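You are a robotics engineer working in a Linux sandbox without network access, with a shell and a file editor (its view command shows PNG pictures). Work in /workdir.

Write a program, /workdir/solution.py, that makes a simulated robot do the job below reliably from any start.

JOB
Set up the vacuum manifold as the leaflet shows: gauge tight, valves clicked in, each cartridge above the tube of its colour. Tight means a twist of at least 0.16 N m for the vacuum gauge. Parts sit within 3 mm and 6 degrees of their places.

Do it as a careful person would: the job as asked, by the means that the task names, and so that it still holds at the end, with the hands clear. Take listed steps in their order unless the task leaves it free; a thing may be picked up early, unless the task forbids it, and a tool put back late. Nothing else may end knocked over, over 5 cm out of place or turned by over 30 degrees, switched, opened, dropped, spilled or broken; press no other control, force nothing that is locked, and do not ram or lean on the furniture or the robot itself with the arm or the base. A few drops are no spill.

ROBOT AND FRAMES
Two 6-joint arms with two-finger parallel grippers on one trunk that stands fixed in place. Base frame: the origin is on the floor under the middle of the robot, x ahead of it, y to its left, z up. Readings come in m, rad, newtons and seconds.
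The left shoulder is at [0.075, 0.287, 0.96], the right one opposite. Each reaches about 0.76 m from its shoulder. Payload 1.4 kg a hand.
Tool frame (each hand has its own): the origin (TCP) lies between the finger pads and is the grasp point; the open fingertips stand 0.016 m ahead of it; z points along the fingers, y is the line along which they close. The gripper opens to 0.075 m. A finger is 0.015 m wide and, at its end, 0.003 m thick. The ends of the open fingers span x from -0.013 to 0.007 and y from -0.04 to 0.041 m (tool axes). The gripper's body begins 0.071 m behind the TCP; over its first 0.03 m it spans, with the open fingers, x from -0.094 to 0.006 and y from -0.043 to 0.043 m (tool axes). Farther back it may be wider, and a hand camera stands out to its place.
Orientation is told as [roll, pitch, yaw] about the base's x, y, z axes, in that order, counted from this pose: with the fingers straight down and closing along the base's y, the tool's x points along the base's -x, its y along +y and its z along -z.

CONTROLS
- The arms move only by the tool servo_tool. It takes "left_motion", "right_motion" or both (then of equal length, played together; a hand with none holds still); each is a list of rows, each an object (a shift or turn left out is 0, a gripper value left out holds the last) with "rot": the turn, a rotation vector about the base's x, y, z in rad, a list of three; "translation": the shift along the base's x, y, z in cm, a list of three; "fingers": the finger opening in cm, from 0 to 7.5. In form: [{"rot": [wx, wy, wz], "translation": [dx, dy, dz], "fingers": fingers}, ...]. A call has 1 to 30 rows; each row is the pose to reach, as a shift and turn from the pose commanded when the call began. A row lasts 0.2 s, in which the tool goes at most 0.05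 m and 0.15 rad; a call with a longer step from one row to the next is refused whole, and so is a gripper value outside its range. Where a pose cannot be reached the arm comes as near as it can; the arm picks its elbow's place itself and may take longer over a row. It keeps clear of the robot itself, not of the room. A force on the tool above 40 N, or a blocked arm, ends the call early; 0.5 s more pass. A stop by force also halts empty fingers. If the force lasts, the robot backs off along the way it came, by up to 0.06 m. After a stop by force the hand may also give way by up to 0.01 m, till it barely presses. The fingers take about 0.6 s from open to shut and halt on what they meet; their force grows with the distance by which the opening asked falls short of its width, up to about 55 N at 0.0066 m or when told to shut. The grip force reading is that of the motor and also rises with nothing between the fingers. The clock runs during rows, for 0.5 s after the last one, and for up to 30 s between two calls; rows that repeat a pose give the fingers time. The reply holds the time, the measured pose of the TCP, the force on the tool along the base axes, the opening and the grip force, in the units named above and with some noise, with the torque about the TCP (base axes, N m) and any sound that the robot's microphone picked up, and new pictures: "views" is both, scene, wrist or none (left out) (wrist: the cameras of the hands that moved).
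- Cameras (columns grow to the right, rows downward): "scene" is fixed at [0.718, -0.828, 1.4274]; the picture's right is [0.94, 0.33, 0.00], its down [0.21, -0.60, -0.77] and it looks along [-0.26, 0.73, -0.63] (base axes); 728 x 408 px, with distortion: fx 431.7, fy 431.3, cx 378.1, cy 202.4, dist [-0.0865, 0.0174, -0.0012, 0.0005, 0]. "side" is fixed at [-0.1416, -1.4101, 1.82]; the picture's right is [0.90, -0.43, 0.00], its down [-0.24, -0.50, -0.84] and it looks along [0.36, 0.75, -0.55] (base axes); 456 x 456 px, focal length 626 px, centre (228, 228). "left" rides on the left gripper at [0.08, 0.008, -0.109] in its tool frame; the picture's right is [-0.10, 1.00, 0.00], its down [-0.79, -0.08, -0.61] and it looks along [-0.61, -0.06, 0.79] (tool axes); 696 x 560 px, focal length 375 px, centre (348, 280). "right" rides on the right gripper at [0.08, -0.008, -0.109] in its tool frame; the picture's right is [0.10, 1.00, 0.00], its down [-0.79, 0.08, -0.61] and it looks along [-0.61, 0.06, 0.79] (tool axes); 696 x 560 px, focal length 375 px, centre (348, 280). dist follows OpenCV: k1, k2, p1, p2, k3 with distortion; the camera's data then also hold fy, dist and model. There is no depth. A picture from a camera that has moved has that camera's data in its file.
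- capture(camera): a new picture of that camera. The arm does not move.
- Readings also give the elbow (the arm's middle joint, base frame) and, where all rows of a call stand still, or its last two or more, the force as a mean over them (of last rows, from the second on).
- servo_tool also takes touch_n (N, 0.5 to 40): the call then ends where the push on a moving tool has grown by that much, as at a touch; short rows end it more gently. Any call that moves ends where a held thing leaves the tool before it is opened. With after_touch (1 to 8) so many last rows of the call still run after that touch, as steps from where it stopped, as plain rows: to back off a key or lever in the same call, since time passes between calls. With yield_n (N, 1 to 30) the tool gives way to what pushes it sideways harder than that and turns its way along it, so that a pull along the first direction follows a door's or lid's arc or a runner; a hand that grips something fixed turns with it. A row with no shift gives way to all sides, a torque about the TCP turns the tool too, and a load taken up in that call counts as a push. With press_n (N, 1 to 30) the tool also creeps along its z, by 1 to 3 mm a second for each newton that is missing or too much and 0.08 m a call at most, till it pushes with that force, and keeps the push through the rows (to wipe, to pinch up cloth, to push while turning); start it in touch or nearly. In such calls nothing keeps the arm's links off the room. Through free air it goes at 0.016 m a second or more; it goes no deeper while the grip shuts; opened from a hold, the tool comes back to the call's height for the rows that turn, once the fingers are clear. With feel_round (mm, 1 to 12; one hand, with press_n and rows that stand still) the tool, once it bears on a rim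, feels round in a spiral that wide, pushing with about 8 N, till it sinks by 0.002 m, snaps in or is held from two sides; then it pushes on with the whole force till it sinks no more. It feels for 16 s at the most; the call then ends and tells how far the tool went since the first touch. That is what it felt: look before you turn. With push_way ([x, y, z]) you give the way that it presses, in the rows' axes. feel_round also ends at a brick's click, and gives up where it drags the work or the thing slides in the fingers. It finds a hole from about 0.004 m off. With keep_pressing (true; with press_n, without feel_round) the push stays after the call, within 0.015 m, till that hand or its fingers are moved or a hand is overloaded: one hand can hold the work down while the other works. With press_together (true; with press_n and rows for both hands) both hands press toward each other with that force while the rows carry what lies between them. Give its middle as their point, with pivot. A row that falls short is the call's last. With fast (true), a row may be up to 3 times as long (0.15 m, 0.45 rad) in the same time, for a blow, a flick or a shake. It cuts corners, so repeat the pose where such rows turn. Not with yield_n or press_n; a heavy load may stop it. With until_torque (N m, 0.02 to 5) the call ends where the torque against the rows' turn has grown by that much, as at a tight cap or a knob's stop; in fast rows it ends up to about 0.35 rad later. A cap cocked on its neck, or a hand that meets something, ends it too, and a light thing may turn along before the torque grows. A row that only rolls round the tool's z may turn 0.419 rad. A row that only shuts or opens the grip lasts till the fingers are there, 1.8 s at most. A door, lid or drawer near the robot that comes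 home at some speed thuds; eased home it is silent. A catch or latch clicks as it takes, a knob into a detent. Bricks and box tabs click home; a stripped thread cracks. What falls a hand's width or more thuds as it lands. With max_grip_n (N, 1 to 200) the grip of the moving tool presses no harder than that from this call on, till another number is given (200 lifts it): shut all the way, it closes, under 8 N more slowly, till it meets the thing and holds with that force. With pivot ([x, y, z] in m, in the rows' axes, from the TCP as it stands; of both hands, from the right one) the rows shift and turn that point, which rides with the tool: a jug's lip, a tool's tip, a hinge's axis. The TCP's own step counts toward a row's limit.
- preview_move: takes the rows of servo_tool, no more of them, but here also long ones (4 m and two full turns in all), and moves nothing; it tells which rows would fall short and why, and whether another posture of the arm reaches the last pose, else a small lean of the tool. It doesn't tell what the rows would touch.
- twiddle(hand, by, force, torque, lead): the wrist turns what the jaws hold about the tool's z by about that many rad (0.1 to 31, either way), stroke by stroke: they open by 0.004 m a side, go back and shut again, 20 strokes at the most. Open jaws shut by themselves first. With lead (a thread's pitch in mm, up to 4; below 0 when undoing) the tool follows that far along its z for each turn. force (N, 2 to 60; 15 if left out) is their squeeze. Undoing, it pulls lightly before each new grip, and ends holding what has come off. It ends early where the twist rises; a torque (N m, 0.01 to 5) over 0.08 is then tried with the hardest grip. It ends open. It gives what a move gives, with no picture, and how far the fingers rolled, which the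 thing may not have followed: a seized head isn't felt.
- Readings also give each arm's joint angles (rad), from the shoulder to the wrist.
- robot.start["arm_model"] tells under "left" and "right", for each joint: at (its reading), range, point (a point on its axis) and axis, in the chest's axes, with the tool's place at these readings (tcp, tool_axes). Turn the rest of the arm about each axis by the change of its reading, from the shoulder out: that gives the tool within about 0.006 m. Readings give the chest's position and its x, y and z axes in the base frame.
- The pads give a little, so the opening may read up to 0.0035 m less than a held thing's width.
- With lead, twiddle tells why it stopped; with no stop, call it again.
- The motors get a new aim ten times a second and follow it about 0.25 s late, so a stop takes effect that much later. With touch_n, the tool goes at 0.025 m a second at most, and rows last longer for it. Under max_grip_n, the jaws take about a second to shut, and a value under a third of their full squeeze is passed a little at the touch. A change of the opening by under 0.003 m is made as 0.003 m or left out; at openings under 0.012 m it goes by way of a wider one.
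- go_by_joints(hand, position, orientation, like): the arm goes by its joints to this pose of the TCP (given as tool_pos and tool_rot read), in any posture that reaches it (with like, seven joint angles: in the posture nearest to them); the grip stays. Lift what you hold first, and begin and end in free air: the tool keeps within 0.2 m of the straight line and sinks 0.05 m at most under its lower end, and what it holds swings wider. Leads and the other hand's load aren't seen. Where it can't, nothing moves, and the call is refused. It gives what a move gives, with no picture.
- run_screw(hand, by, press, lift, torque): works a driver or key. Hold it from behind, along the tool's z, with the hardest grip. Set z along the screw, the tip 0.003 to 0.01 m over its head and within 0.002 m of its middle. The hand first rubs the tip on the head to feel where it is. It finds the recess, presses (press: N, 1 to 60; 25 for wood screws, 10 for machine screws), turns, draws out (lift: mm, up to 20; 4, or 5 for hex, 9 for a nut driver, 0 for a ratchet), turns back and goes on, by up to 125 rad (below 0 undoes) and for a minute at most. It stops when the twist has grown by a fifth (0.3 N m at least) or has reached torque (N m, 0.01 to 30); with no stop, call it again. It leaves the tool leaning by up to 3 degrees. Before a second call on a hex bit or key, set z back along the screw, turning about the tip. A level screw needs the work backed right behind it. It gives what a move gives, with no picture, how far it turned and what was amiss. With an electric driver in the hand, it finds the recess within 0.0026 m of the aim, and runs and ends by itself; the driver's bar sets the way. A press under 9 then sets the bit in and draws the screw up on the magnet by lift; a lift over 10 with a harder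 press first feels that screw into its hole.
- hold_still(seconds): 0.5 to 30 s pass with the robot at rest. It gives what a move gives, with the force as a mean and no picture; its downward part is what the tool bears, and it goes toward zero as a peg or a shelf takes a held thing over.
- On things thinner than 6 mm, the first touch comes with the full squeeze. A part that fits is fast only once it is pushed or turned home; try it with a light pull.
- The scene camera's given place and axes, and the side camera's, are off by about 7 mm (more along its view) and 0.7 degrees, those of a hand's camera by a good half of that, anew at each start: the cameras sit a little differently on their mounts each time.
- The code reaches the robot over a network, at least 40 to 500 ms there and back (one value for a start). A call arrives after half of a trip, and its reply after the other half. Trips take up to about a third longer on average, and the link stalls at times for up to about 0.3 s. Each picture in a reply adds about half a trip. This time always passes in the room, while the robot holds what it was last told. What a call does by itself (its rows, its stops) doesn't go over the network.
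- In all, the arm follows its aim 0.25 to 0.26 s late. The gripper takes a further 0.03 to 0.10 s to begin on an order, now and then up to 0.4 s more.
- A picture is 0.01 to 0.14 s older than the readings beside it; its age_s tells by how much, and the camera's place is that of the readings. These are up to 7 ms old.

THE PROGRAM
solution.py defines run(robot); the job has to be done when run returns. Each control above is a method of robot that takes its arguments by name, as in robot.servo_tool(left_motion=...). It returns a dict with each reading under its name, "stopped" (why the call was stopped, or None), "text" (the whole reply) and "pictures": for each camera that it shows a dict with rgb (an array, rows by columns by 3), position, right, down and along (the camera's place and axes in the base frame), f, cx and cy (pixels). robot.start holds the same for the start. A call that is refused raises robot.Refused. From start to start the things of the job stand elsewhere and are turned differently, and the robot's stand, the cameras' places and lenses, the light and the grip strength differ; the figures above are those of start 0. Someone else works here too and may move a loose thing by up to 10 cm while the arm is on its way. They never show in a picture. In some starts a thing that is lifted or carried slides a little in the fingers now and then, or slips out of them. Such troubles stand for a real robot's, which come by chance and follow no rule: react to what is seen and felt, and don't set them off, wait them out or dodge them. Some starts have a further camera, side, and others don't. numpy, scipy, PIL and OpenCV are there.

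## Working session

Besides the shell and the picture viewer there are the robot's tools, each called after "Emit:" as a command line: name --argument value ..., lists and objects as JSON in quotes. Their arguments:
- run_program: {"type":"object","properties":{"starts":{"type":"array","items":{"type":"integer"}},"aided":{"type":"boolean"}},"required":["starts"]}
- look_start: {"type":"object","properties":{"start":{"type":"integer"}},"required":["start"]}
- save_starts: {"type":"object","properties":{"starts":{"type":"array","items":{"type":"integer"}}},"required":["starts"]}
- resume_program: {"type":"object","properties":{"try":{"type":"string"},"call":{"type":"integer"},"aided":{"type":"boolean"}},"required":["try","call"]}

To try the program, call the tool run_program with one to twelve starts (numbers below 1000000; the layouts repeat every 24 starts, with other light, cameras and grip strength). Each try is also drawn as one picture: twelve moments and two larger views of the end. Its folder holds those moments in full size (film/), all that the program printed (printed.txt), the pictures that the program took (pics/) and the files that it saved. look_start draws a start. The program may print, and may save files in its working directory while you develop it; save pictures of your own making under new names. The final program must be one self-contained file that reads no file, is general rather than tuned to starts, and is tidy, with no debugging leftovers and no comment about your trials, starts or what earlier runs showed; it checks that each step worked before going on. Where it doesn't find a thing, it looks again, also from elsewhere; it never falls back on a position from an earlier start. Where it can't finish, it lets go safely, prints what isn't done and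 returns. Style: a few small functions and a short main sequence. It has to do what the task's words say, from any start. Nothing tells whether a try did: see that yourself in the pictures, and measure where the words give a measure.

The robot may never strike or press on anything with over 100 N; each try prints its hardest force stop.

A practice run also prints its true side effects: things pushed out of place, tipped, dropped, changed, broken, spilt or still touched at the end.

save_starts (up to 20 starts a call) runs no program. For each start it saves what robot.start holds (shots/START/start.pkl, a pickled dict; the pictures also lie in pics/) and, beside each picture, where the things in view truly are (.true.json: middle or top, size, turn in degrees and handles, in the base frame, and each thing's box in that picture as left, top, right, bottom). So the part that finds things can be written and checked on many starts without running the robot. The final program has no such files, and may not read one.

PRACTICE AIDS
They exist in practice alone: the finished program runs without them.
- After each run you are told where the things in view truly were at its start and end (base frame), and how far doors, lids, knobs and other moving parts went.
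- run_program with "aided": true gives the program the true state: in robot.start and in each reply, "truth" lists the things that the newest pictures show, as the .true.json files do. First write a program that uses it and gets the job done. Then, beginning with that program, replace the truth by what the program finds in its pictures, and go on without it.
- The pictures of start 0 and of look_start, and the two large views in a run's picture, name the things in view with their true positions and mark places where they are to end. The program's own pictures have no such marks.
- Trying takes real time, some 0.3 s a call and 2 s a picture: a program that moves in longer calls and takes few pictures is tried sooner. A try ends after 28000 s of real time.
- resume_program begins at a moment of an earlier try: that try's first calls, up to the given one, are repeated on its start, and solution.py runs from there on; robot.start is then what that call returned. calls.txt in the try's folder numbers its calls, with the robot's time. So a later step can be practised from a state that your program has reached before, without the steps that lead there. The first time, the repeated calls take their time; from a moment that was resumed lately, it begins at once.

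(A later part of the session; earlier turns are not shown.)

```bash
cd /workdir; cat src/d_vision.py src/d_vision2.py
```

```text
# ---------------------------------------------------------------- pictures

HUES = {"red": (0.82, -0.40, -0.42), "yellow": (0.55, 0.24, -0.79), "green": (-0.50, 0.81, -0.31),
        "blue": (-0.62, -0.15, 0.77), "purple": (0.20, -0.78, 0.58)}
STAND_DOUBT = np.array([1e-4, 1e-4, 0.01, 0.02, 0.02, 1e-4])
MOUNT_DOUBT = np.r_[0.003, 0.003, 0.006, [0.006] * 3]
OFFSET_DOUBT = np.array([0.04, 0.02, 0.02, 0.08, 0.04, 0.04])
SAG_DOUBT = np.array([0.003, 0.001, 0.002, 0.008, 0.008, 0.008])
PLAY_DOUBT = np.full(6, 0.002)
RESIDUE_DOUBT = np.full(6, 0.0012)


class Calibration:
    """How the robot truly stands against its readings: its lean, the cameras' mounts, the joints' errors."""

    doubt = np.r_[STAND_DOUBT, np.tile(np.r_[MOUNT_DOUBT, OFFSET_DOUBT, SAG_DOUBT, PLAY_DOUBT], 2)]
    first = {"left": 6, "right": 30}

    def __init__(self):
        self.values = np.zeros(len(self.doubt))

    def stand(self):
        return nudge(self.values[:6])

    def mount(self, side):
        return MOUNTS[side] @ nudge(self.values[self.first[side]:][:6])

    def error(self, side, terms):
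        return terms @ self.values[self.first[side] + 6:][:18]


def error_terms(side, q, play):
    return np.hstack([np.eye(6), np.diag(gravity(side, q)), np.diag(play)])


class View:
    """A hand camera's picture with the arm's joint readings."""

    def __init__(self, calibration, side, picture, q, play, gap):
        self.calibration, self.side, self.gap = calibration, side, gap
        self.rgb, self.f = cv2.GaussianBlur(balanced(np.asarray(picture["rgb"])), (0, 0), 0.6), picture["f"]
        self.centre = np.array([picture["cx"], picture["cy"]]) - 0.5
        self.q, self.terms, self.residue, self.blockers = q, error_terms(side, q, play), np.zeros(6), []
        self.fingers = [Thing(FINGERS[s], shift(y=s * gap / 2), FIXED, holder=self) for s in (1, -1)]
        self.update()

    def update(self):
        self.joints = self.q + self.calibration.error(self.side, self.terms) + self.residue
        self.pose = self.calibration.stand() @ forward(self.side, self.joints)
        self.camera = self.pose @ self.calibration.mount(self.side)

    def project(self, points):
        p = apply(inv(self.camera), points)
        return p[..., :2] / np.maximum(p[..., 2:], 0.01) * self.f + self.centre

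    def rays(self, pixels):
        return unit(np.column_stack([(pixels - self.centre) / self.f, np.ones(len(pixels))]) @ self.camera[:3, :3].T)

    def shows(self, points, others=(), held=False):
        """Which of the points are in the picture, and hidden by neither the hand nor the other things."""
        pixels = self.project(points)
        shown = ((pixels > 3) & (pixels < np.array(self.rgb.shape[1::-1]) - 4)).all(-1)
        if not held:
            shown[shown] = self.free[tuple(pixels[shown].astype(int).T[::-1])] > 0
        for other in [*others, *self.blockers, *self.fingers * held]:
            shown[shown] = ~other.hides(self.camera[:3, 3], points[shown])
        return shown

    def sample(self, pixels):
        x, y = np.moveaxis(pixels.astype(np.float32), -1, 0)
        return cv2.remap(self.rgb, x, y, cv2.INTER_LINEAR, borderMode=cv2.BORDER_REPLICATE).astype(np.float32)

    def beside(self, things, above=0.0):
        """The mask of where the things' solids that rise above a height are not."""
        mask = np.ones(self.rgb.shape[:2], np.uint8)
        for thing in things:
            for corners in (apply(thing.pose, corners) for _, corners in thing.shape.solids if not thing.shape.clear):
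                if corners[:, 2].max() > above and apply(inv(self.camera), corners)[:, 2].max() > 0:
                    cv2.fillConvexPoly(mask, cv2.convexHull(self.project(corners).astype(np.int32)), 0)
        return mask

    @cached_property
    def free(self):
        """Where the hand itself doesn't hide the scene."""
        return cv2.erode(self.beside(self.fingers + [Thing(PALM, self.pose)]), np.ones((9, 9), np.uint8))


def channel(rgb, look):
    r, g, b = cv2.split(rgb)
    if look in HUES:
        along, across = (cv2.transform(rgb, np.array([way])) for way in (HUES[look], unit(np.cross(HUES[look], [1, 1, 1]))))
        return np.maximum(along - 1.1 * np.abs(across), 0)
    return cv2.min(cv2.min(r, g), b) - 2 * cv2.max(cv2.max(r, g), b) if look == "dark" else (r + g + b) / 3


def balanced(rgb):
    """The picture without its colour cast: most of what is bright in it is grey or white."""
    pixels = rgb[::4, ::4].reshape(-1, 3) + 1.0
    grey = pixels.mean(1, keepdims=True)
    cast = np.median((pixels / grey)[grey[:, 0] >= np.percentile(grey, 60)], axis=0)
    return cv2.transform(rgb, np.diag(1 / cast))


# ---------------------------------------------------------------- fitting shapes to pictures

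FIXED = np.full(6, 1e-6)
UPRIGHT = np.array([0.02, 0.02, 0.0002, 0.001, 0.001, 0.2])
UNSURE = np.array([0.02, 0.02, 0.01, 0.02, 0.02, 0.2])
SEATED = np.array([0.001, 0.001, 0.001, 0.02, 0.02, 0.01])
KNOWN = np.array([0.001, 0.001, 0.0002, 0.001, 0.001, 0.004])
LOOSE = np.array([0.01, 0.01, 0.01, 0.15, 0.15, 0.15])


class Thing:
    """A shape with its pose: in the base frame, or in that of the tool or thing that holds it."""

    lost = fast = False
    match = seen = 0
    place = None

    def __init__(self, shape, local, doubt=UPRIGHT, holder=None):
        self.shape, self.local, self.doubt, self.holder = shape, local, doubt, holder

    @property
    def mounted(self):
        return isinstance(self.holder, Thing)

    @property
    def root(self):
        return self.holder.root if self.mounted else self

    @property
    def pose(self):
        return self.holder.pose @ self.local if self.holder else self.local

    @property
    def centre(self):
        return apply(self.pose, self.shape.bounds.mean(0))

    def lose(self):
        self.local, self.holder, self.lost, self.fast = self.pose, None, True, False

    def distance(self, points, reach=0.05):
        """How far the points are from its solids, up to reach; below zero inside."""
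        points, distances = apply(inv(self.pose), points), np.full(len(points), reach)
        near = ((points > self.shape.bounds[0] - reach) & (points < self.shape.bounds[1] + reach)).all(1)
        for planes, _ in self.shape.solids if near.any() else ():
            distances[near] = np.minimum(distances[near], (planes[:, :3] @ points[near].T + planes[:, 3:]).max(0))
        return distances

    def rate(self, matches, looks):
        """Notes how much of its edges the pictures bear out; each look counts about alike."""
        counts = {look: np.sum(looks == look) for look in set(looks)}
        weights = np.array([1 / (counts[look] + 0.03 * len(looks)) for look in looks])
        self.seen, self.match = len(looks), weights @ matches / max(weights.sum(), 1e-9)

    def hides(self, eye, points):
        back = inv(self.pose)
        eye, points = apply(back, eye), apply(back, points)
        hidden = np.zeros(len(points), bool)
        for planes, _ in self.shape.solids if self.shape.may_hide(eye, points) else ():
            start = points @ planes[:, :3].T + planes[:, 3] + 0.15 * MM
            rate = (eye - points) @ planes[:, :3].T
            cross = -start / np.where(np.abs(rate) < 1e-9, 1e-9, rate)
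            hidden |= np.where(rate < 0, cross, 0).max(1).clip(0) < np.where(rate >= 0, cross, 1).min(1).clip(max=1)
        return hidden


def visible_edges(view, thing, others):
    """Points on the thing's edges that the view shows, their inward normals in the picture, their looks."""
    T, eye = thing.pose, view.camera[:3, 3]
    step = 3.5 * norm(T[:3, 3] - eye) / view.f
    parts = [(np.hstack(np.broadcast_arrays(p, t, o)), [look] * len(p))
             for p, t, o, look in thing.shape.edges(apply(inv(T), eye), step)]
    rows = np.vstack([np.zeros((0, 9))] + [p[0] for p in parts])
    looks = np.array([look for p in parts for look in p[1]], str)
    points = apply(T, rows[:, :3])
    pixels = view.project(points)
    along, out = (view.project(points + 1e-4 * unit(rows[:, k:k + 3]) @ T[:3, :3].T) - pixels for k in (3, 6))
    normals = unit(along[:, ::-1] * [1, -1])
    normals *= -np.sign((normals * out).sum(1))[:, None]
    keep = view.shows(points, {thing, *others}, thing.holder is view)
    return points[keep], normals[keep], looks[keep]


def edge_offsets(view, points, normals, looks, reach):
    """How far along its normal the picture shows each edge, and how distinct it is (0 to 1)."""
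    steps = np.arange(-np.ceil(reach) - 2, np.ceil(reach) + 2.1, 0.5)
    offsets, strengths = np.zeros(len(points)), np.zeros(len(points))
    for look in set(looks):
        k = looks == look
        line = view.project(points[k])[:, None] + normals[k, None] * steps[:, None]
        aside = normals[k, None, ::-1] * [1, -1]
        rgb = sum(view.sample(line + d * aside) for d in (-1, 0, 1)) / 3
        values, level = channel(rgb, look), channel(rgb, "light")[:, 2:-2] + 20
        slope = (values[:, 3:-1] - values[:, 1:-3]) / np.sqrt(level * 100)
        slope = np.abs(slope) if look == "any" else slope
        peaks = (slope[:, 1:-1] >= slope[:, :-2]) & (slope[:, 1:-1] > slope[:, 2:])
        merit = peaks * np.minimum(slope[:, 1:-1], 0.25) * np.exp(-(steps[3:-3] / (reach + 0.5)) ** 2)
        best, row = merit.argmax(1), np.arange(k.sum())
        a, b, c = (slope[row, best + i] for i in range(3))
        offsets[k] = steps[3:-3][best] + 0.25 * np.clip((c - a) / np.maximum(2 * b - a - c, 1e-6), -1, 1)
        strengths[k] = (merit.max(1) > 0) * np.clip((b - 0.015) / 0.04, 0, 1)
    return offsets, strengths


def edge_equations(view, thing, others, reach):
    """Equations for the thing's motion against the camera: rows, misses (px), weights and matches."""
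    points, normals, looks = visible_edges(view, thing, others)
    if thing.shape.clear:
        apart = cv2.erode(view.beside(others), None, iterations=int(reach) + 3)
        keep = (looks != "any") | (apart[tuple(view.project(points).astype(int).T[::-1])] > 0)
        points, normals, looks = points[keep], normals[keep], looks[keep]
    offsets, strengths = edge_offsets(view, points, normals, looks, reach)
    p = apply(inv(view.camera), points)
    slope = np.column_stack([normals, -(normals * p[:, :2]).sum(1) / p[:, 2]]) * view.f / p[:, 2:]
    slope = slope @ view.camera[:3, :3].T
    weights = strengths * np.where(looks == "any", 0.4, 1) * min(1, 150 / max(len(points), 1))
    return np.hstack([slope, np.cross(points, slope)]), offsets, weights, strengths * (np.abs(offsets) < 1.3), looks


def link_equations(one, other, pixels, other_pixels):
    """The same for features that two views share: their rays have to meet."""
    a, b = one.rays(pixels), other.rays(other_pixels)
    base, across = other.camera[:3, 3] - one.camera[:3, 3], np.cross(a, b)
    depth = ((np.cross(base, b) * across).sum(1) / (across ** 2).sum(1).clip(1e-6)).clip(0.15, 2)
    slope = unit(across) * one.f / depth[:, None] / 1.5
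    points = one.camera[:3, 3] + a * depth[:, None]
    return np.hstack([slope, np.cross(points, slope)]), slope @ base, np.full(len(a), min(1, 30 / len(a)))


def adjust(views, things, reaches=(6, 4, 3, 2, 1.5, 1.5), others=(), shared=(), calibrate=False, slack=1.0):
    """Fits the things' poses, the views' residues and, if asked, the arms' calibrations to the pictures."""
    calibrations = [views[0].calibration] if calibrate else []
    doubts = ([(c, c.doubt) for c in calibrations] + [(v, RESIDUE_DOUBT * slack) for v in views]
              + [(t, t.doubt) for t in things])
    ends = np.cumsum([len(doubt) for _, doubt in doubts])
    span = {owner: slice(end - len(doubt), end) for (owner, doubt), end in zip(doubts, ends)}
    prior = 1 / np.concatenate([doubt for _, doubt in doubts]) ** 2
    x = np.concatenate([c.values for c in calibrations] + [v.residue for v in views] + [np.zeros(6 * len(things))])
    pivots = {t: np.eye(4) if isinstance(t.holder, View) else shift(*apply(t.local, t.shape.bounds.mean(0))) for t in things}
    guesses = {thing: inv(pivots[thing]) @ thing.local for thing in things}

    def motion(owner, camera=False):
        """How the tool or camera of a view, or a thing, moves with the unknowns."""
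        M = np.zeros((6, len(x)))
        if isinstance(owner, Thing):
            M = motion(owner.holder) if owner.holder in span or isinstance(owner.holder, Thing) else M
            if owner in span:
                M[:, span[owner]] = adjoint(owner.pose @ inv(owner.local) @ pivots[owner])
            return M
        M[:, span[owner]] = S = adjoint(owner.calibration.stand()) @ screws(owner.side, owner.joints)
        if calibrate:
            first = Calibration.first[owner.side]
            M[:, :6], M[:, first:first + 24] = np.eye(6), np.hstack([adjoint(owner.camera) * camera, S @ owner.terms])
        return M

    for reach in reaches:
        cameras = {view: motion(view, True) for view in views}
        blocks = [(cameras[a] - cameras[b], *link_equations(a, b, *pixels)) for a, b, *pixels in shared]
        for thing in things:
            found = {view: edge_equations(view, thing, [*things, *others], reach) for view in views}
            blocks += [(motion(thing) - cameras[view], *equations[:3]) for view, equations in found.items()]
            thing.rate(*(np.concatenate([equations[k] for equations in found.values()]) for k in (3, 4)))
        for view in views if calibrate else ():
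            blocks += [(motion(finger) - cameras[view], *edge_equations(view, finger, (), 2 * reach)[:3])
                       for finger in view.fingers]
        step = robust_step(blocks, prior, x, 0.2 + 0.25 * reach)
        x = x + step
        for calibration in calibrations:
            calibration.values = x[span[calibration]]
        for view in views:
            view.residue = x[span[view]]
            view.update()
        for thing in things:
            thing.local = pivots[thing] @ nudge(x[span[thing]]) @ guesses[thing]


def robust_step(blocks, prior, x, spread):
    step = np.zeros(len(x))
    for width in (3 * spread, 1.7 * spread, spread, spread):
        H, g = np.diag(prior), -prior * x
        for M, rows, misses, weights in blocks:
            w = weights / (1 + ((misses - rows @ (M @ step)) / width) ** 2) ** 1.5 / (2 * spread) ** 2
            H += M.T @ ((rows.T * w) @ rows) @ M
            g += M.T @ (rows.T @ (w * misses))
        step = np.linalg.solve(H, g)
    return step


def reconsider(views, thing, guesses, others):
    """Fits a thing from other first guesses too, and takes one that matches clearly better."""
    others = [other for other in others if other is not thing]
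    for guess in guesses:
        adjust(views, [way := Thing(thing.shape, guess, thing.doubt, thing.holder)], (10, 7, 4, 2, 1.5), others, slack=3)
        if way.match > thing.match + 0.05 and way.seen > 0.6 * thing.seen:
            thing.local, thing.match = way.local, way.match


def shared_features(views):
    """Pairs of views with the pixels of the features that both show."""
    sift, found, pairs = cv2.SIFT_create(1500, contrastThreshold=0.015), [], []
    for view in views:
        keys, codes = sift.detectAndCompute(cv2.cvtColor(view.rgb, cv2.COLOR_RGB2GRAY), cv2.erode(view.free, np.ones((25, 25))))
        if len(keys) > 20:
            found.append((view, np.array([key.pt for key in keys]) - 0.25, np.sqrt(codes / codes.sum(1, keepdims=True))))
    for (one, here, codes), (other, there, other_codes) in itertools.combinations(found, 2):
        distance = np.sqrt(np.maximum(2 - 2 * codes @ other_codes.T, 0))
        best, (first, second) = distance.argmin(1), np.partition(distance, 1, axis=1)[:, :2].T
        good = (first < 0.8 * second) & (distance.argmin(0)[best] == np.arange(len(best)))
        a, b = here[good], there[best[good]]
        near = np.abs(link_equations(one, other, a, b)[1]) < 50 if len(a) else []
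        if np.sum(near) >= 12:
            a, b = a[near], b[near]
            _, good = cv2.findEssentialMat(a, b, one.f, tuple(one.centre), cv2.RANSAC, 0.99, 1.0, 200)
            if good is not None and good.sum() >= 10:
                pairs.append((one, other, a[good.ravel() > 0], b[good.ravel() > 0]))
    return pairs


# ---------------------------------------------------------------- searching the table

BENCH, BACKDROP = np.array([[0.2, -0.62], [0.8, 0.62]]), np.array([[0.55, -0.45], [0.84, 0.5]])
DECKS = {STAND: 20 * MM, COVER: 34 * MM, RACK: 4 * MM}


def slopes(views, looks, z, area, grid, others):
    """The mean gradient of each channel over the level plane z, as the views show it."""
    x, y = np.meshgrid(*(np.arange(a, b, grid, dtype=np.float32) for a, b in area.T), indexing="ij")
    totals, weight = {look: np.zeros((2, *x.shape), np.float32) for look in looks}, np.full(x.shape, 0.5, np.float32)
    for view in views:
        H = np.array([[view.f, 0, view.centre[0]], [0, view.f, view.centre[1]], [0, 0, 1]]) @ (
            inv(view.camera) @ shift(*area[0], z))[:3, [1, 0, 3]] * [grid, grid, 1]
        warp = dict(M=H, dsize=x.shape[::-1], flags=cv2.INTER_LINEAR | cv2.WARP_INVERSE_MAP)
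        ex, ey, ez = (view.camera[:3, 3] - z * UP).astype(np.float32)
        shown = cv2.erode(cv2.warpPerspective(view.free & view.beside(others, z), **warp), None)
        shown = shown / (1 + ((x - ex) ** 2 + (y - ey) ** 2) / ez ** 2)
        if shown.any():
            rgb = cv2.GaussianBlur(cv2.warpPerspective(cv2.blur(view.rgb, (2, 2), anchor=(0, 0)), **warp).astype(np.float32), (0, 0), 0.7)
            for look, total in totals.items():
                slope = np.array(np.gradient(channel(rgb, look))) / (channel(rgb, "light") + 20)
                total += shown * slope / np.sqrt((slope ** 2).sum(0) + 0.06 ** 2)
            weight += shown
    return {look: total / weight for look, total in totals.items()}


def top_outline(shape, rest):
    """The main level of the edges of a resting shape, seen from above: points, inward directions, looks."""
    edges = [(apply(rest, p), np.broadcast_to(-out, p.shape) @ rest[:3, :3].T, [look] * len(p))
             for p, _, out, look in shape.edges(apply(inv(rest), 9 * UP), 2 * MM) if look != "any" and len(p)]
    points, inward, looks = (np.concatenate(part) for part in zip(*edges))
    level = (np.abs(points[:, 2] - np.median(points[:, 2])) < 12 * MM) & ((looks != "dark") | (shape is not GAUGE))
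    return points[level], unit(inward[level, :2]), looks[level]


def proposals(views, shape, rest, area, others):
    """The likeliest poses of a shape that lies like rest, shifted and turned on the table."""
    points, inward, looks = top_outline(shape, rest)
    size = norm(points[:, :2], axis=1).max()
    grid = np.clip(size / 18, 1.5 * MM, 3 * MM)
    maps, half = slopes(views, set(looks), np.median(points[:, 2]), area, grid, others), int(size / grid) + 2
    best = yaws = np.zeros_like(maps[looks[0]][0])
    for yaw in np.linspace(0, 2 * np.pi, 1 if shape is GAUGE else max(30, 5 * half // 2), endpoint=False):
        R, score = turn(z=yaw)[:2, :2], 0
        cells = (points[:, :2] @ R.T / grid).round().astype(int) + half
        for look, axis in itertools.product(maps, (0, 1)):
            kernel = np.zeros((2 * half + 1, 2 * half + 1), np.float32)
            np.add.at(kernel, tuple(cells[looks == look].T), (inward[looks == look] @ R.T)[:, axis] / len(cells))
            score = score + cv2.filter2D(maps[look][axis], -1, kernel, borderType=cv2.BORDER_CONSTANT)
        if shape in SLIM:
            onward = (1.6 * size / grid * R[:, 0]).round().astype(int)
            score = score - np.minimum(*(np.roll(cv2.dilate(score, None), way * onward, (0, 1)) for way in (1, -1))).clip(0)
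        yaws, best = np.where(score > best, yaw, yaws), np.maximum(score, best)
    peaks = np.argwhere((best == cv2.dilate(best, np.ones((9, 9)))) & (best > 0.08))
    peaks = sorted(map(tuple, peaks), key=lambda cell: -best[cell])
    return (shift(*(area[0] + grid * np.array(cell))) @ turn(z=yaws[cell]) for cell in peaks)
```

```bash
cd /workdir; cat src/d_vision3.py src/e_arms.py
```

```text
def resting(shape, z=TABLE):
    """The pose in which a shape lies at the origin, on a level surface."""
    if shape not in SLIM:
        return shift(z=z)
    radius, length = (6.8 * MM, 40 * MM) if shape is VALVE else (8 * MM, shape.bounds[1, 2])
    return shift(z=z + radius) @ turn(y=np.pi / 2 - 0.032 * (shape in CARTRIDGES)) @ shift(z=-length / 2)


def fitted(views, thing, others, reaches=(7, 5, 3, 2, 1.5)):
    """The thing, fitted to the views that show most of it."""
    points = apply(thing.pose, thing.shape.skin[::1 + len(thing.shape.skin) // 40])
    merits = {view: view.shows(points, others).mean() ** 2 / norm(view.camera[:3, 3] - thing.centre) for view in views}
    thing.match = thing.seen = 0
    if best := sorted(filter(merits.get, views), key=merits.get)[-7:]:
        adjust(best, [thing], reaches, others, slack=0.5)
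    return thing


def overlap(thing, others):
    """The part of a thing's axis that runs inside another thing."""
    points = apply(thing.pose, np.outer(np.linspace(0.1, 0.9, 12), thing.shape.bounds[1] * UP))
    return max([np.mean(other.distance(points, MM) < 0) for other in others], default=0)


def lying(views, shape, others, area, z, doubt, count):
    """Where the views show such a shape lying at height z."""
    rest = resting(shape, z)
    ways = (Thing(shape, place @ turn(z=yaw) @ rest, doubt) for place in proposals(views, shape, rest, area, others)
            for yaw in (0, np.pi))
    free = (thing for thing in ways if overlap(thing, others) < 0.4)
    return [fitted(views, thing, others) for thing in itertools.islice(free, 2 * count)]


def standing(views, shape, others):
    """Where they show it upright in a hole of the stand."""
    holes = SLOTS if shape in TUBES else [shift(x * MM, y * MM, 10 * MM) for x, y in STAND_HOLES]
    ways = [Thing(shape, stand.pose @ hole, SEATED) for stand in others if stand.shape is STAND for hole in holes]
    return [fitted(views, thing, others, (3, 2, 1.5)) for thing in ways if overlap(thing, others) < 0.4]


def freedom(shape):
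    return LOOSE if shape in SLIM and shape is not VALVE else UPRIGHT


def search(views, shape, others, last_seen):
    """Where things of this shape are now: as last seen, on the table, in the stand, or on top of another thing."""
    doubt, count = freedom(shape), len(last_seen)
    places = [lambda: lying(views, shape, others, BACKDROP if shape is LEAFLET else BENCH, TABLE, doubt, 3 + 2 * count)]
    if shape in SLIM:
        places.insert(shape not in TUBES, lambda: standing(views, shape, others))
    for other in others if shape in SLIM or shape is GAUGE else ():
        if other.shape in DECKS:
            area = other.centre[:2] + np.array([[-0.15], [0.15]])
            places.append(partial(lying, views, shape, others, area, other.pose[2, 3] + DECKS[other.shape], LOOSE, 3))
    ways = [fitted(views, Thing(shape, pose, doubt), others) for pose in last_seen]
    for place in places:
        ways, found = sorted(ways + place(), key=lambda thing: -thing.match), []
        for thing in ways:
            if thing.match > (0.58 if shape is VALVE else 0.42) and len(found) < count and overlap(thing, others + found) < 0.3:
                found.append(thing)
        if len(found) == count and found[-1].match > 0.55:
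            break
    return found


def calibrate(views):
    """Learns the arms' errors from the first views; gives the big parts."""
    shared, things = shared_features(views), []
    adjust(views, [], (40, 20, 10, 5, 3, 2, 1.5), shared=shared, calibrate=True)
    for shape in COVER, RACK, TANK, STAND:
        for thing in sorted(lying(views, shape, things, BENCH, TABLE, UNSURE, 2), key=lambda thing: -thing.match)[:1]:
            things.append(Thing(shape, shift(*thing.pose[:2, 3], TABLE) @ turn(z=heading(thing.pose[:3, 0]))))
    adjust(views, things, (14, 10, 7, 5, 3, 2, 1.5), shared=shared, calibrate=True)
    return [thing for thing in things if thing.match > 0.45]


# ---------------------------------------------------------------- arms

OPEN = 0.075
DITHER = np.array([0.5, 1, -1, 1, 1, 1])
WEIGHTS = {RACK: 2.0, COVER: 3.3, GAUGE: 0.6}
MOST_LAG, MOST_TURN_LAG = 0.135, 0.43


class Trouble(Exception):
    """A step didn't go as it should."""


class NoWay(Trouble):
    """The arm can't do it from where it is, or with the grip that it has."""


class Astray(Trouble):
    """Something isn't where it was thought to be."""


class Arm:
    """One arm. Its aim and its readings q are motor angles; a posture is the joints' true angles."""

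    def __init__(self, robot, side, calibration):
        self.robot, self.side, self.calibration = robot, side, calibration
        self.aim, self.opening, self.held = joint_readings(side, robot.start), OPEN, None
        self.residue, self.droop, self.bias, self.heard = np.zeros(6), np.zeros(6), np.zeros(6), ""
        self.read(robot.start)

    def read(self, reply):
        self.reply, self.q, self.gap = reply, joint_readings(self.side, reply), reply[self.side + "_finger_gap"]
        self.play = np.clip((self.aim - self.q) / 0.002, -1, 1)
        self.terms = error_terms(self.side, self.q, self.play)

    @property
    def error(self):
        return self.calibration.error(self.side, self.terms) + self.residue

    @property
    def posture(self):
        return self.q + self.error

    @property
    def pose(self):
        return self.tool(self.posture)

    def tool(self, posture):
        return self.calibration.stand() @ forward(self.side, posture)

    def solve(self, pose):
        """The posture for a tool pose, or None where it is out of reach."""
        posture = inverse(self.side, inv(self.calibration.stand()) @ pose)
        return posture if posture is not None and self.leeway(posture).min() > 0 else None

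    def reach(self, pose):
        if (posture := self.solve(pose)) is None:
            raise NoWay(f"the {self.side} arm can't reach that far")
        return posture

    def leeway(self, posture):
        """How far each motor is from its stops."""
        q = posture - self.error
        return np.minimum(q - LOWER, UPPER - q) - 0.02

    def give(self, posture, force, point):
        """How far the motors have to be aimed beyond a posture to push with a force at a point of the tool."""
        return torques(self.side, posture, force, apply(self.tool(posture), point)) / STIFFNESS

    def aim_for(self, posture, push=None):
        """The aim at which the arm bears its load in a posture, and pushes with a force at a point."""
        self.bias = self.droop + (self.give(posture, *push) if push else 0)
        if self.held:
            middle = apply(self.held.local, self.held.shape.bounds.mean(0))
            self.bias = self.bias + self.give(posture, WEIGHTS.get(self.held.shape, 0) * UP, middle)
        return posture - self.calibration.error(self.side, error_terms(self.side, posture, np.zeros(6))) - self.residue + self.bias

    def body(self, posture, gap):
        frames = self.calibration.stand() @ np.array(links(self.side, posture))
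        things = [Thing(FINGERS[s], frames[6] @ shift(y=s * gap / 2)) for s in (1, -1)]
        return things + [Thing(shape, frames[link]) for link, shape in LINKS.items()]

    def play_rows(self, aims, look=False, **options):
        """Runs the motors through a list of aims, a row each."""
        for first in range(0, len(aims), 30):
            start, part = forward(self.side, self.aim), np.clip(aims[first:first + 30], LOWER, UPPER)
            rows = [{"translation": (100 * (T - start)[:3, 3]).tolist(), "rot": rotvec(T @ inv(start)).tolist(),
                     "fingers": 100 * self.opening} for T in (forward(self.side, aim) for aim in part)]
            try:
                reply = self.robot.servo_tool(views="wrist" if look else "none", **{self.side + "_motion": rows}, **options)
            except self.robot.Refused as refusal:
                raise NoWay(str(refusal)) from refusal
            self.aim = joint_readings(self.side, reply) if reply["stopped"] else part[-1]
            self.heard += reply["text"]
            self.read(reply)
            if reply["stopped"]:
                self.droop = self.bias = np.zeros(6)
            if (part := self.held) and self.gap < 3 * MM:
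                part.lose()
                part.local, self.held, self.opening = shift(*part.centre[:2]) @ resting(part.shape), None, 20 * MM
                raise Astray(f"the {part.shape.name} has slipped out of the hand")
            if reply["stopped"]:
                raise Astray(f"the {self.side} arm was stopped: {reply['stopped']}")

    def follow(self, postures):
        """Swings through postures that have free room between them."""
        self.droop = self.residue = np.zeros(6)
        self.play_rows(paced(self.side, [self.aim] + [self.aim_for(posture) for posture in postures]))

    def glide(self, *poses, calm=True, push=None, step=8 * MM):
        """Moves the tool along straight lines. A fading shiver at the end frees the joints from their friction."""
        path = []
        for A, B in zip([self.tool(self.aim - self.bias + self.error), *poses], poses):
            count = int(max(norm((B - A)[:3, 3]), 0.06 * norm(rotvec(B @ inv(A)))) / step) + 1
            path += [self.reach(blend(A, B, (k + 1) / count)) for k in range(count)]
        aims = spaced(self.side, [self.aim] + [self.aim_for(posture, push) for posture in path], 32 * MM)
        if calm:
            swings = np.r_[np.full(len(aims), 0.01), np.linspace(0.016, 0.005, 10), 0]
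            aims = [aims[min(k, len(aims) - 1)] + DITHER * swing * (-1) ** k for k, swing in enumerate(swings)]
        self.play_rows(aims)

    def settle(self, pose, within=2 * MM):
        """Brings the tool to a pose in free air, and learns how the arm droops there."""
        for _ in range(3):
            self.glide(pose)
            log("  settle", (self.pose - pose)[:3, 3] / MM)
            if norm((self.pose - pose)[:3, 3]) < within:
                return
            self.droop = self.droop + 0.5 * (self.reach(pose) - self.posture)

    def strength(self, pose, point):
        """The greatest force with which a point of the tool can press down there."""
        posture = self.reach(pose)
        for force in range(34, 0, -1):
            aim = posture + self.give(posture, -force * UP, point)
            lag = inv(pose) @ self.tool(aim)
            if norm(lag[:3, 3]) < MOST_LAG and norm(rotvec(lag)) < MOST_TURN_LAG and self.leeway(aim).min() > 0:
                return force
        return 0

    def press(self, point, force):
        """Presses straight down with a point of the tool, and eases off again."""
        posture, ramp = self.posture, np.linspace(2, min(force, self.strength(self.pose, point)), int(force / 3) + 2)
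        aims = [self.aim_for(posture, (-newtons * UP, point)) for newtons in np.r_[ramp, ramp[-1], ramp[-1], ramp[::-1], 2]]
        log("  press", ramp[-1])
        self.play_rows(spaced(self.side, [self.aim] + aims, 32 * MM))

    def grip(self, opening, force=200):
        self.opening = min(opening, OPEN)
        self.play_rows([self.aim] * (2 if opening else 4), max_grip_n=force)

    def look(self):
        self.play_rows([self.aim], look=True)
        view = View(self.calibration, self.side, self.reply["pictures"][self.side], self.q, self.play, self.gap)
        view.residue = self.residue
        view.update()
        return view


def row_counts(side, path, step):
    """How many rows it takes to get to each of the aims of a path."""
    poses = [forward(side, q) for q in path]
    return np.cumsum([0] + [max(norm((B - A)[:3, 3]), 0.27 * norm(rotvec(B @ inv(A))), 1e-9) / step
                            for A, B in zip(poses, poses[1:])])


def spaced(side, path, step):
    """The aims after the first, with more between those that lie too far apart."""
    counts = np.ceil(np.diff(row_counts(side, path, step))).astype(int)
    return [q for a, b, count in zip(path, path[1:], counts) for q in np.linspace(a, b, count + 1)[1:]]


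def paced(side, corners):
    """Aims along the corners, a row apart, with a gentle start and end."""
    path = np.vstack([corners[0]] + [np.linspace(a, b, 13)[1:] for a, b in zip(corners, corners[1:])])
    rows = row_counts(side, path, 35 * MM)
    pace = np.minimum(1, 0.35 * np.minimum(count := np.arange(1, np.ceil(rows[-1]) + 3), count[::-1]))
    return np.column_stack([np.interp(np.cumsum(pace) / pace.sum() * rows[-1], rows, joint) for joint in path.T])
```

```bash
cd /workdir; cat src/f_room.py src/g_grasp.py src/h_bench.py
```

```text
# ---------------------------------------------------------------- free room

FURNITURE = [Thing(Shape().box((100, 1200), (-1200, 1200), (0, 736)), np.eye(4)),
             Thing(Shape().box((-200, 135), (-240, 240), (0, 990)), np.eye(4)),
             Thing(Shape().box((450, 800), (-900, -590), (0, 950)), np.eye(4))]
UNSEEN = Thing(Shape().box((250, 800), (-560, 560), (0, 855)), np.eye(4))


class Room:
    """What stands in one arm's way; squeeze is how far the arm may brush into the outlines of things."""

    def __init__(self, arm, things, other_arm, squeeze):
        self.arm, self.things = arm, things + other_arm
        self.spare = np.r_[np.full(len(things), -squeeze), np.full(len(other_arm), 30 * MM)]
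        self.boxes = np.array([extent(apply(thing.pose, list(itertools.product(*thing.shape.bounds.T)))) for thing in self.things])

    def gaps(self, posture, gap, load=None):
        """The arm's distance from each of the things, up to 15 mm; load is what it holds."""
        body, gaps, reach = self.arm.body(posture, gap), np.full(len(self.things), 15 * MM), 15 * MM + self.spare
        if load:
            body.append(Thing(load.shape, body[2].pose @ load.local))
        for piece in body:
            points = apply(piece.pose, piece.shape.skin)
            low, high = extent(points)
            for k in np.flatnonzero(np.maximum(low - self.boxes[:, 1], self.boxes[:, 0] - high).max(1) < reach):
                gaps[k] = min(gaps[k], self.things[k].distance(points, reach[k]).min() - self.spare[k])
        return gaps

    def route(self, goal):
        """Postures that lead freely to the goal: a short way through some random ones."""
        arm, random = self.arm, np.random.default_rng(0)
        gaps = partial(self.gaps, gap=max(arm.gap, arm.opening), load=arm.held)
        ends, levers = np.array([arm.posture, goal]), np.array([0.5, 0.5, 0.4, 0.25, 0.2, 0.12])
        needs = np.array([gaps(end) - 2 * MM for end in ends])
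        if (needs[1][self.spare > 0] < 0).any():
            raise NoWay(f"the other arm is in the way of the {arm.side} one")

        def free(posture):
            need = (needs + 0.1 * norm((posture - ends) * levers, axis=1)[:, None]).min(0).clip(max=13 * MM)
            return (gaps(posture) > need).all()

        def open_way(a, b):
            count = int(np.abs((b - a) * levers).sum() / (20 * MM)) + 2
            return all(free(a + part * (b - a)) for part in random.permutation(np.arange(1, count) / count))

        lifted = (arm.solve(shift(z=height) @ arm.tool(end)) for end in ends for height in (0.03, 0.06, 0.09, 0.12, 0.16))
        raised = (np.r_[end[0], q, end[4:]] for end in ends for q in ((0.1, 1.8, 1.4), (0.3, 1.5, 1.3), (0.2, 1.5, 0.8)))
        midway = (blend(*map(arm.tool, ends), part) for part in np.linspace(0, 1, 5))
        high = (arm.solve(shift(z=height - pose[2, 3]) @ pose) for pose in midway for height in (0.95, 1.02, 1.09))
        nodes, known = [*ends, *(node for node in (*lifted, *raised, *high) if node is not None and free(node))], {}
        for spread in 0, 0.03, 0.05, 0.08, 0.12:
            for part in random.uniform(-0.2, 1.2, 40 if spread else 0).clip(0, 1):
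                node = ends[0] + part * (ends[1] - ends[0]) + spread * (random.normal(size=6) * 0.6 - (0, 0.8, 0.5, 0, 0, 0)) / levers
                if arm.leeway(node).min() > 0.05 and free(node):
                    nodes.append(node)
            lengths = cdist(*[np.array(nodes) * levers] * 2) + 0.01
            for _ in range(400):
                for edge in (edge for edge in known if not known[edge]):
                    lengths[edge] = lengths[edge[::-1]] = np.inf
                before, way = dijkstra(lengths, indices=1, return_predecessors=True)[1], [0]
                while before[way[-1]] >= 0:
                    way.append(before[way[-1]])
                for edge in zip(way, way[1:]):
                    known[edge] = known.get(edge) or open_way(nodes[edge[0]], nodes[edge[1]])
                    if not known[edge]:
                        break
                else:
                    if way[-1] == 1:
                        return [nodes[k] for k in way[1:]]
                    break
        raise NoWay(f"the {arm.side} arm finds no free way")


def extent(points):
    return points.min(0), points.max(0)


# ---------------------------------------------------------------- planning grips

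BACK = 45 * MM
Hold = namedtuple("Hold", "cost grip point width")
Station = namedtuple("Station", "cost tool opening part short")
Plan = namedtuple("Plan", "cost room hold pick put")
COST = itemgetter(0)
ASKEW = sorted(((yaw / 18) ** 2 + (roll / 12) ** 2, np.radians(yaw), np.radians(roll))
               for yaw in (0, -15, 15, -30, 30, -45, 45) for roll in (0, -8, 8, -16, 16, -24, 24, -32, 32))


def holds(shape):
    """The ways to hold a shape: how awkward, the tool's pose in its axes, the point and the width held."""
    def ways(points, turns, leans, width, depth, cost=0.0):
        return [Hold(cost + (lean / 70) ** 2, shift(*point) @ way @ turn(y=np.radians(lean)) @ DOWN @ shift(MM, 0, -depth * MM),
                     point, width * MM) for point in np.array(points) * MM for way in turns for lean in leans]

    upright, level = range(-40, 41, 10), [np.eye(4)]
    along, across = [np.eye(4), turn(z=np.pi)], [turn(z=np.pi / 2), turn(z=-np.pi / 2)]
    if shape is TANK:
        return ways([(0, y, 88) for y in (-43.5, 43.5)], along, upright, 8, 2)
    if shape is RACK:
        return ways([(x, 0, 80) for x in (-95, 95)], across, upright, 10, 4)
    if shape is COVER:
        return [hold for x in range(-60, 61, 20) for hold in ways([(x, 0, 43)], along, upright, 26, 9.5, (x / 30) ** 2)]
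    if shape is GAUGE:
        return ways([(0, 0, 22)], level, range(-50, 51, 10), 35.6, 7)
    if shape in TUBES:
        return ways([(0, 0, 68)], level, range(-50, 51, 10), 16, 6) + ways([(0, 0, 60)], level, (-65, -90, 90), 16, 9, 2)
    leans = -55, -65, -75, -90, -105, -120, -130, 55, 70, 90, 110, 130
    if shape is VALVE:
        endwise = [turn(x=np.pi / 2), turn(x=-np.pi / 2)]
        return (ways([(0, 0, 21)], level, leans, 14, 9) + ways([(0, 0, 24)], level, upright, 14, 9)
                + ways([(0, y, 15.5) for y in (-5, 5)], endwise, range(-120, -59, 15), 31, 9, 6))
    return [hold for z, cost in ((26, 0), (40, 0.5), (58, 1.5)) for hold in ways([(0, 0, z)], level, leans, 14, 9, cost)]


def spins(shape, pose):
    """The turns about its own axis that make no difference to a shape in that pose."""
    if shape in (TANK, RACK, COVER):
        return [pose @ turn(z=spin) for spin in (0, np.pi)[:1 + (shape is RACK)]]
    if pose[2, 2] > 0.9:
        return [pose @ turn(z=spin) for spin in np.arange(24) * np.pi / 12]
    return [frame(way * UP, pose[:3, 2], pose[:3, 3]) for way in (1, -1)]


def pinches(shape, pose, hold, askew):
    """Tool poses for a hold, easiest first. A loose part may be taken askew: the closing fingers set it straight."""
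    floor = pose[2, 3] + 35 * MM if shape is COVER else TABLE - 0.5 * MM
    tips = np.array([(x, y * (hold.width / 2 + 2.2 * MM), 16 * MM) for x in (-4 * MM, 6 * MM) for y in (1, -1)])
    starts = [(spun, spun @ hold.grip, shift(*apply(spun, hold.point))) for spun in spins(shape, pose)]
    for cost, yaw, roll in askew:
        for spun, tool, pivot in starts:
            tool = pivot @ turn(z=yaw) @ turn(*roll * unit(np.cross(tool[:3, 1], UP))) @ inv(pivot) @ tool
            short = max(floor - apply(tool, tips)[:, 2].min(), 0) / max(-tool[2, 2], 0.01)
            if tool[2, 2] < 0.3 and short < 5.2 * MM:
                yield Station(cost, tool @ shift(z=-short), hold.width / np.cos(yaw) + 20 * MM * abs(np.tan(yaw)), spun, short)


def strain(arm, tool, rise):
    """How near a grip at this tool pose, with the ways to and from it, takes the joints to their stops."""
    postures = []
    for pose in tool, shift(z=rise) @ tool, tool @ shift(z=-BACK):
        postures.append(arm.solve(pose))
        if postures[-1] is None:
            return np.inf
    leeway = np.min([arm.leeway(posture) for posture in postures], axis=0)
    return np.sum((0.15 / leeway) ** 2) + 0.1 * np.sum((postures[0][4:] - (np.pi / 2, 0)) ** 2)


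def crowding(room, tool, opening, rise):
    """How near the arm comes to other things there; small lying parts may be nudged."""
    least = np.array([-3 * MM if thing.shape in SLIM and thing.pose[2, 2] < 0.9 else 0.3 * MM for thing in room.things])
    gaps = np.inf
    for pose in tool, tool @ shift(z=-BACK / 2), tool @ shift(z=-BACK), shift(z=rise / 2) @ tool, shift(z=rise) @ tool:
        posture = room.arm.solve(pose)
        if posture is None or ((gaps := np.minimum(gaps, room.gaps(posture, opening))) < least).any():
            return np.inf
    return 2 * np.sum(np.maximum(1 - gaps[1:] / (6 * MM), 0) ** 2)


def station(room, shape, pose, hold, limit, askew=ASKEW[:1]):
    """The easiest way, below a limit of cost, for an arm to have a part at that pose in that hold; or None."""
    rise, best = rise_from(room.things, pose), None
    ways = itertools.takewhile(lambda way: way.cost < limit, pinches(shape, pose, hold, askew))
    for way in ways:
        cost = way.cost + strain(room.arm, way.tool, rise)
        for spare, aside in (14, 0), (7, 0), (12, 4), (12, -4):
            if cost + abs(aside) / 4 < limit:
                tool, opening = way.tool @ shift(y=aside * MM), way.opening + spare * MM
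                total = cost + abs(aside) / 4 + crowding(room, tool, opening, rise)
                if total < limit:
                    limit, best = total - 0.2, way._replace(cost=total, tool=tool, opening=opening)
    return best


def rise_from(things, pose):
    """How far a part has to go up from a pose to be free of what it stands in."""
    tops = [thing.pose[2, 3] + thing.shape.bounds[1, 2] for thing in things
            if thing.shape in (TANK, COVER, STAND, VALVE) and thing.pose[2, 3] < pose[2, 3] - 2 * MM
            and (np.abs(apply(inv(thing.pose), pose[:3, 3])[:2]) < thing.shape.bounds[1, :2]).all()]
    return max(25 * MM, max(tops, default=0) + 15 * MM - pose[2, 3])


def picks(bench, part, limit, choice=None):
    """For each arm and hold that can take the part up: a plan without its end; easiest and least tried first."""
    askew, plans = ASKEW if part.shape is COVER or part.pose[2, 2] < 0.9 else ASKEW[:1], []
    for room, hold in itertools.product([bench.room(arm, PARK) for arm in bench.arms], choice or holds(part.shape)):
        cost = hold.cost + 2 * bench.tries[part, room.arm, hold.cost]
        if pick := station(room, part.shape, part.pose, hold, limit - cost, askew):
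            plans.append(Plan(cost + pick.cost, room, hold._replace(grip=hold.grip @ shift(z=-pick.short)), pick, None))
    return sorted(plans, key=COST)


def finish(plans, shape, goal, limit):
    """The easiest of these plans that also brings the part to the goal, or None."""
    best = None
    for plan in plans:
        if plan.cost < limit and (put := station(plan.room, shape, goal, plan.hold, limit - plan.cost)):
            limit = plan.cost + put.cost
            best = plan._replace(cost=limit, put=put)
    return best


# ---------------------------------------------------------------- the bench

PARK = np.array([-0.6, 0.1, 1.8, 1.4, 1.5, 0.0])
SURVEY = np.array([[-0.1, 0.2, 1.8, 0.6, 2.0, -1.4], [-0.3, 0.4, 1.3, 1.4, 1.5, -0.9], [-0.4, 0.2, 1.8, 1.4, 1.4, -0.5],
                   [-0.4, 0.4, 1.5, 1.1, 1.4, 1.2], [-0.3, 0.0, 2.0, 0.8, 1.3, 1.3], [0.4, -0.1, 2.2, 1.1, 2.2, -1.2],
                   [0.3, 0.6, 1.2, 1.4, 1.7, -0.4], [0.8, 0.4, 1.5, 1.3, 1.8, -0.3], [0.8, 0.6, 1.2, 1.3, 2.2, -1.5],
                   [0.9, 0.6, 1.2, 0.8, 1.8, -1.3], [0.7, 0.2, 1.9, 0.5, 1.2, 1.5], [0.5, 0.6, 1.2, 1.1, 0.9, 1.4]])
SLIPS = [(turn(y=angle), shift(z=along * MM)) for angle in (0, -0.15, 0.15, -0.3, 0.3, -0.5, 0.5) for along in (0, -7, 7)]


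class Bench:
    """The two arms and what they know of the things on the table."""

    def __init__(self, robot):
        self.calibration, self.random = Calibration(), np.random.default_rng(0)
        self.arms = [Arm(robot, side, self.calibration) for side in SIGN]
        self.kit = [Thing(shape, np.eye(4)) for shape in KIT]
        self.tries, self.surveys, self.surveying, self.home = Counter(), 0, False, None
        for thing in self.kit:
            thing.lose()

    @property
    def things(self):
        return [thing for thing in self.kit if not thing.root.lost]

    def other(self, arm):
        return self.arms[arm is self.arms[0]]

    def loose(self, shape):
        if things := [thing for thing in self.things if thing.shape is shape and not thing.holder]:
            return things
        raise Astray(f"no {shape.name} is to be seen")

    def room(self, arm, *postures, squeeze=0.0):
        """The room for an arm, with the other one where it is or in the given postures."""
        other, things = self.other(arm), self.kit + [UNSEEN] if self.surveying else self.things
        body = [piece for posture in postures or [other.posture] for piece in other.body(posture, other.gap)]
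        return Room(arm, FURNITURE + [thing for thing in things if thing is not arm.held], body, squeeze)

    def travel(self, arm, posture):
        """Swings an arm to a posture; the other one makes way if it has to."""
        if norm(posture - arm.posture) < 0.03:
            return
        other = self.other(arm)
        try:
            way = self.room(arm).route(posture)
        except NoWay:
            other.follow(self.room(other).route(PARK))
            way = self.room(arm).route(posture)
        arm.follow(way)

    def look(self, arm):
        view, other = arm.look(), self.other(arm)
        view.blockers = other.body(other.posture, other.gap)
        return view

    def observe(self, arm, points, postures=(), across=None, but=()):
        """Takes an arm to where its camera sees the points well, clear of the other arm's coming postures."""
        room, mount, other = self.room(arm, *postures), self.calibration.mount(arm.side), self.other(arm)
        blockers = other.body(other.posture, other.gap) + [thing for thing in self.things if thing not in but]
        postures = [arm.posture] + [arm.solve(camera @ inv(mount)) for camera in cameras_on(points.mean(0), self.random)]
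        ways, best = [], (np.inf, PARK)
        for posture in (posture for posture in postures if posture is not None and arm.leeway(posture).min() > 0.05):
            camera = arm.tool(posture) @ mount
            (x, y, z), ray = apply(inv(camera), points).T, unit(points.mean(0) - camera[:3, 3])
            framed = (np.abs(x) < 0.8 * z) & (0.15 * z < -y) & (-y < 0.65 * z)
            cost = 8 * abs(z.mean()) + 8 * (1 - framed.mean()) + 2 * (ray[2] + 0.5) ** 2 + 0.4 * norm(posture - arm.posture) ** 0.25
            ways.append((cost + (0 if across is None else 2 * (unit(ray[:2]) @ unit(across[:2])) ** 2), posture, camera))
        for cost, posture, camera in itertools.takewhile(lambda way: way[0] < best[0], sorted(ways, key=COST)):
            if room.gaps(posture, arm.gap).min() > 10 * MM:
                cost += 5 * np.any([thing.hides(camera[:3, 3], points) for thing in blockers], axis=0).mean()
                best = min(best, (cost, posture), key=COST)
        self.travel(arm, best[1])

    def refit(self, arm, views, things):
        """Fits things, and what the arm holds, to views of which the first is that arm's own."""
        part, reaches = arm.held, (12, 8, 5, 3, 2, 1.5)
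        if part:
            part.holder, things = views[0], things + [part]
        adjust(views, things, reaches, self.things, slack=3)
        if part:
            if part.match < 0.55:
                reconsider(views, part, [twist @ part.local @ along for twist, along in SLIPS], self.things)
                adjust(views, things, reaches[2:], self.things, slack=3)
            part.holder = arm
        arm.residue = views[0].residue

    def survey(self):
        """Views all over the table, each time from other places, and of where missing things were last."""
        views, self.surveying = [], True
        for arm in (arm for arm in self.arms if not arm.held):
            with suppress(NoWay):
                self.travel(self.other(arm), PARK)
            postures = SURVEY + self.random.normal(0, 0.12 * bool(self.surveys), SURVEY.shape)
            for posture in postures[::-SIGN[arm.side]]:
                with suppress(NoWay):
                    if arm.leeway(posture).min() > -0.02 and self.room(arm).gaps(posture, OPEN).min() > 10 * MM:
                        self.travel(arm, posture)
                        views.append(self.look(arm))
            for thing in [thing for thing in self.kit if thing.lost and thing.centre[2] > TABLE][:2]:
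                with suppress(NoWay):
                    self.observe(arm, thing.centre + 0.06 * circle(8))
                    views.append(self.look(arm))
        self.surveys, self.surveying = self.surveys + 1, False
        return views


def cameras_on(target, random):
    """Camera poses all round a point, which have it in the clear part of their picture."""
    for bearing, dip, roll, distance in random.uniform((0, 0.15, 0, 0.17), (2 * np.pi, 1.3, 2 * np.pi, 0.45), (4000, 4)):
        ray = np.array([np.cos(bearing) * np.cos(dip), np.sin(bearing) * np.cos(dip), -np.sin(dip)])
        yield frame(UP, ray, target - distance * ray) @ turn(z=roll) @ turn(x=-0.36)


def confirmed(views, thing, things):
    """Whether the views still show a thing where it was."""
    others = [other for other in things if other is not thing]
    again = fitted(views, Thing(thing.shape, thing.pose, freedom(thing.shape)), others)
    if again.match > 0.5:
        thing.local = again.local
    return again.match > 0.5


def take_stock(bench):
    """Looks the table over and finds anew each loose thing that is missing or has moved."""
    views = bench.survey()
    for found in calibrate(views) if not bench.things else ():
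        bench.kit[KIT.index(found.shape)] = found
    for shape in dict.fromkeys(KIT):
        loose = sorted((thing for thing in bench.kit if thing.shape is shape and not thing.holder), key=lambda thing: not thing.lost)
        if missing := [thing for thing in loose if thing.lost or not confirmed(views, thing, bench.things)]:
            others = [thing for thing in bench.things if thing.root not in missing]
            for thing, found in zip(missing, search(views, shape, others, [thing.pose for thing in missing])):
                log("found", shape.name, found.match, found.centre, found.pose[2, 2], (found.centre - thing.centre) * (thing.centre[2] > TABLE) / MM)
                thing.local, thing.lost = found.local, False
    log("stock", len(views), "missing", [thing.shape.name for thing in bench.kit if thing.lost], stock=views)
```

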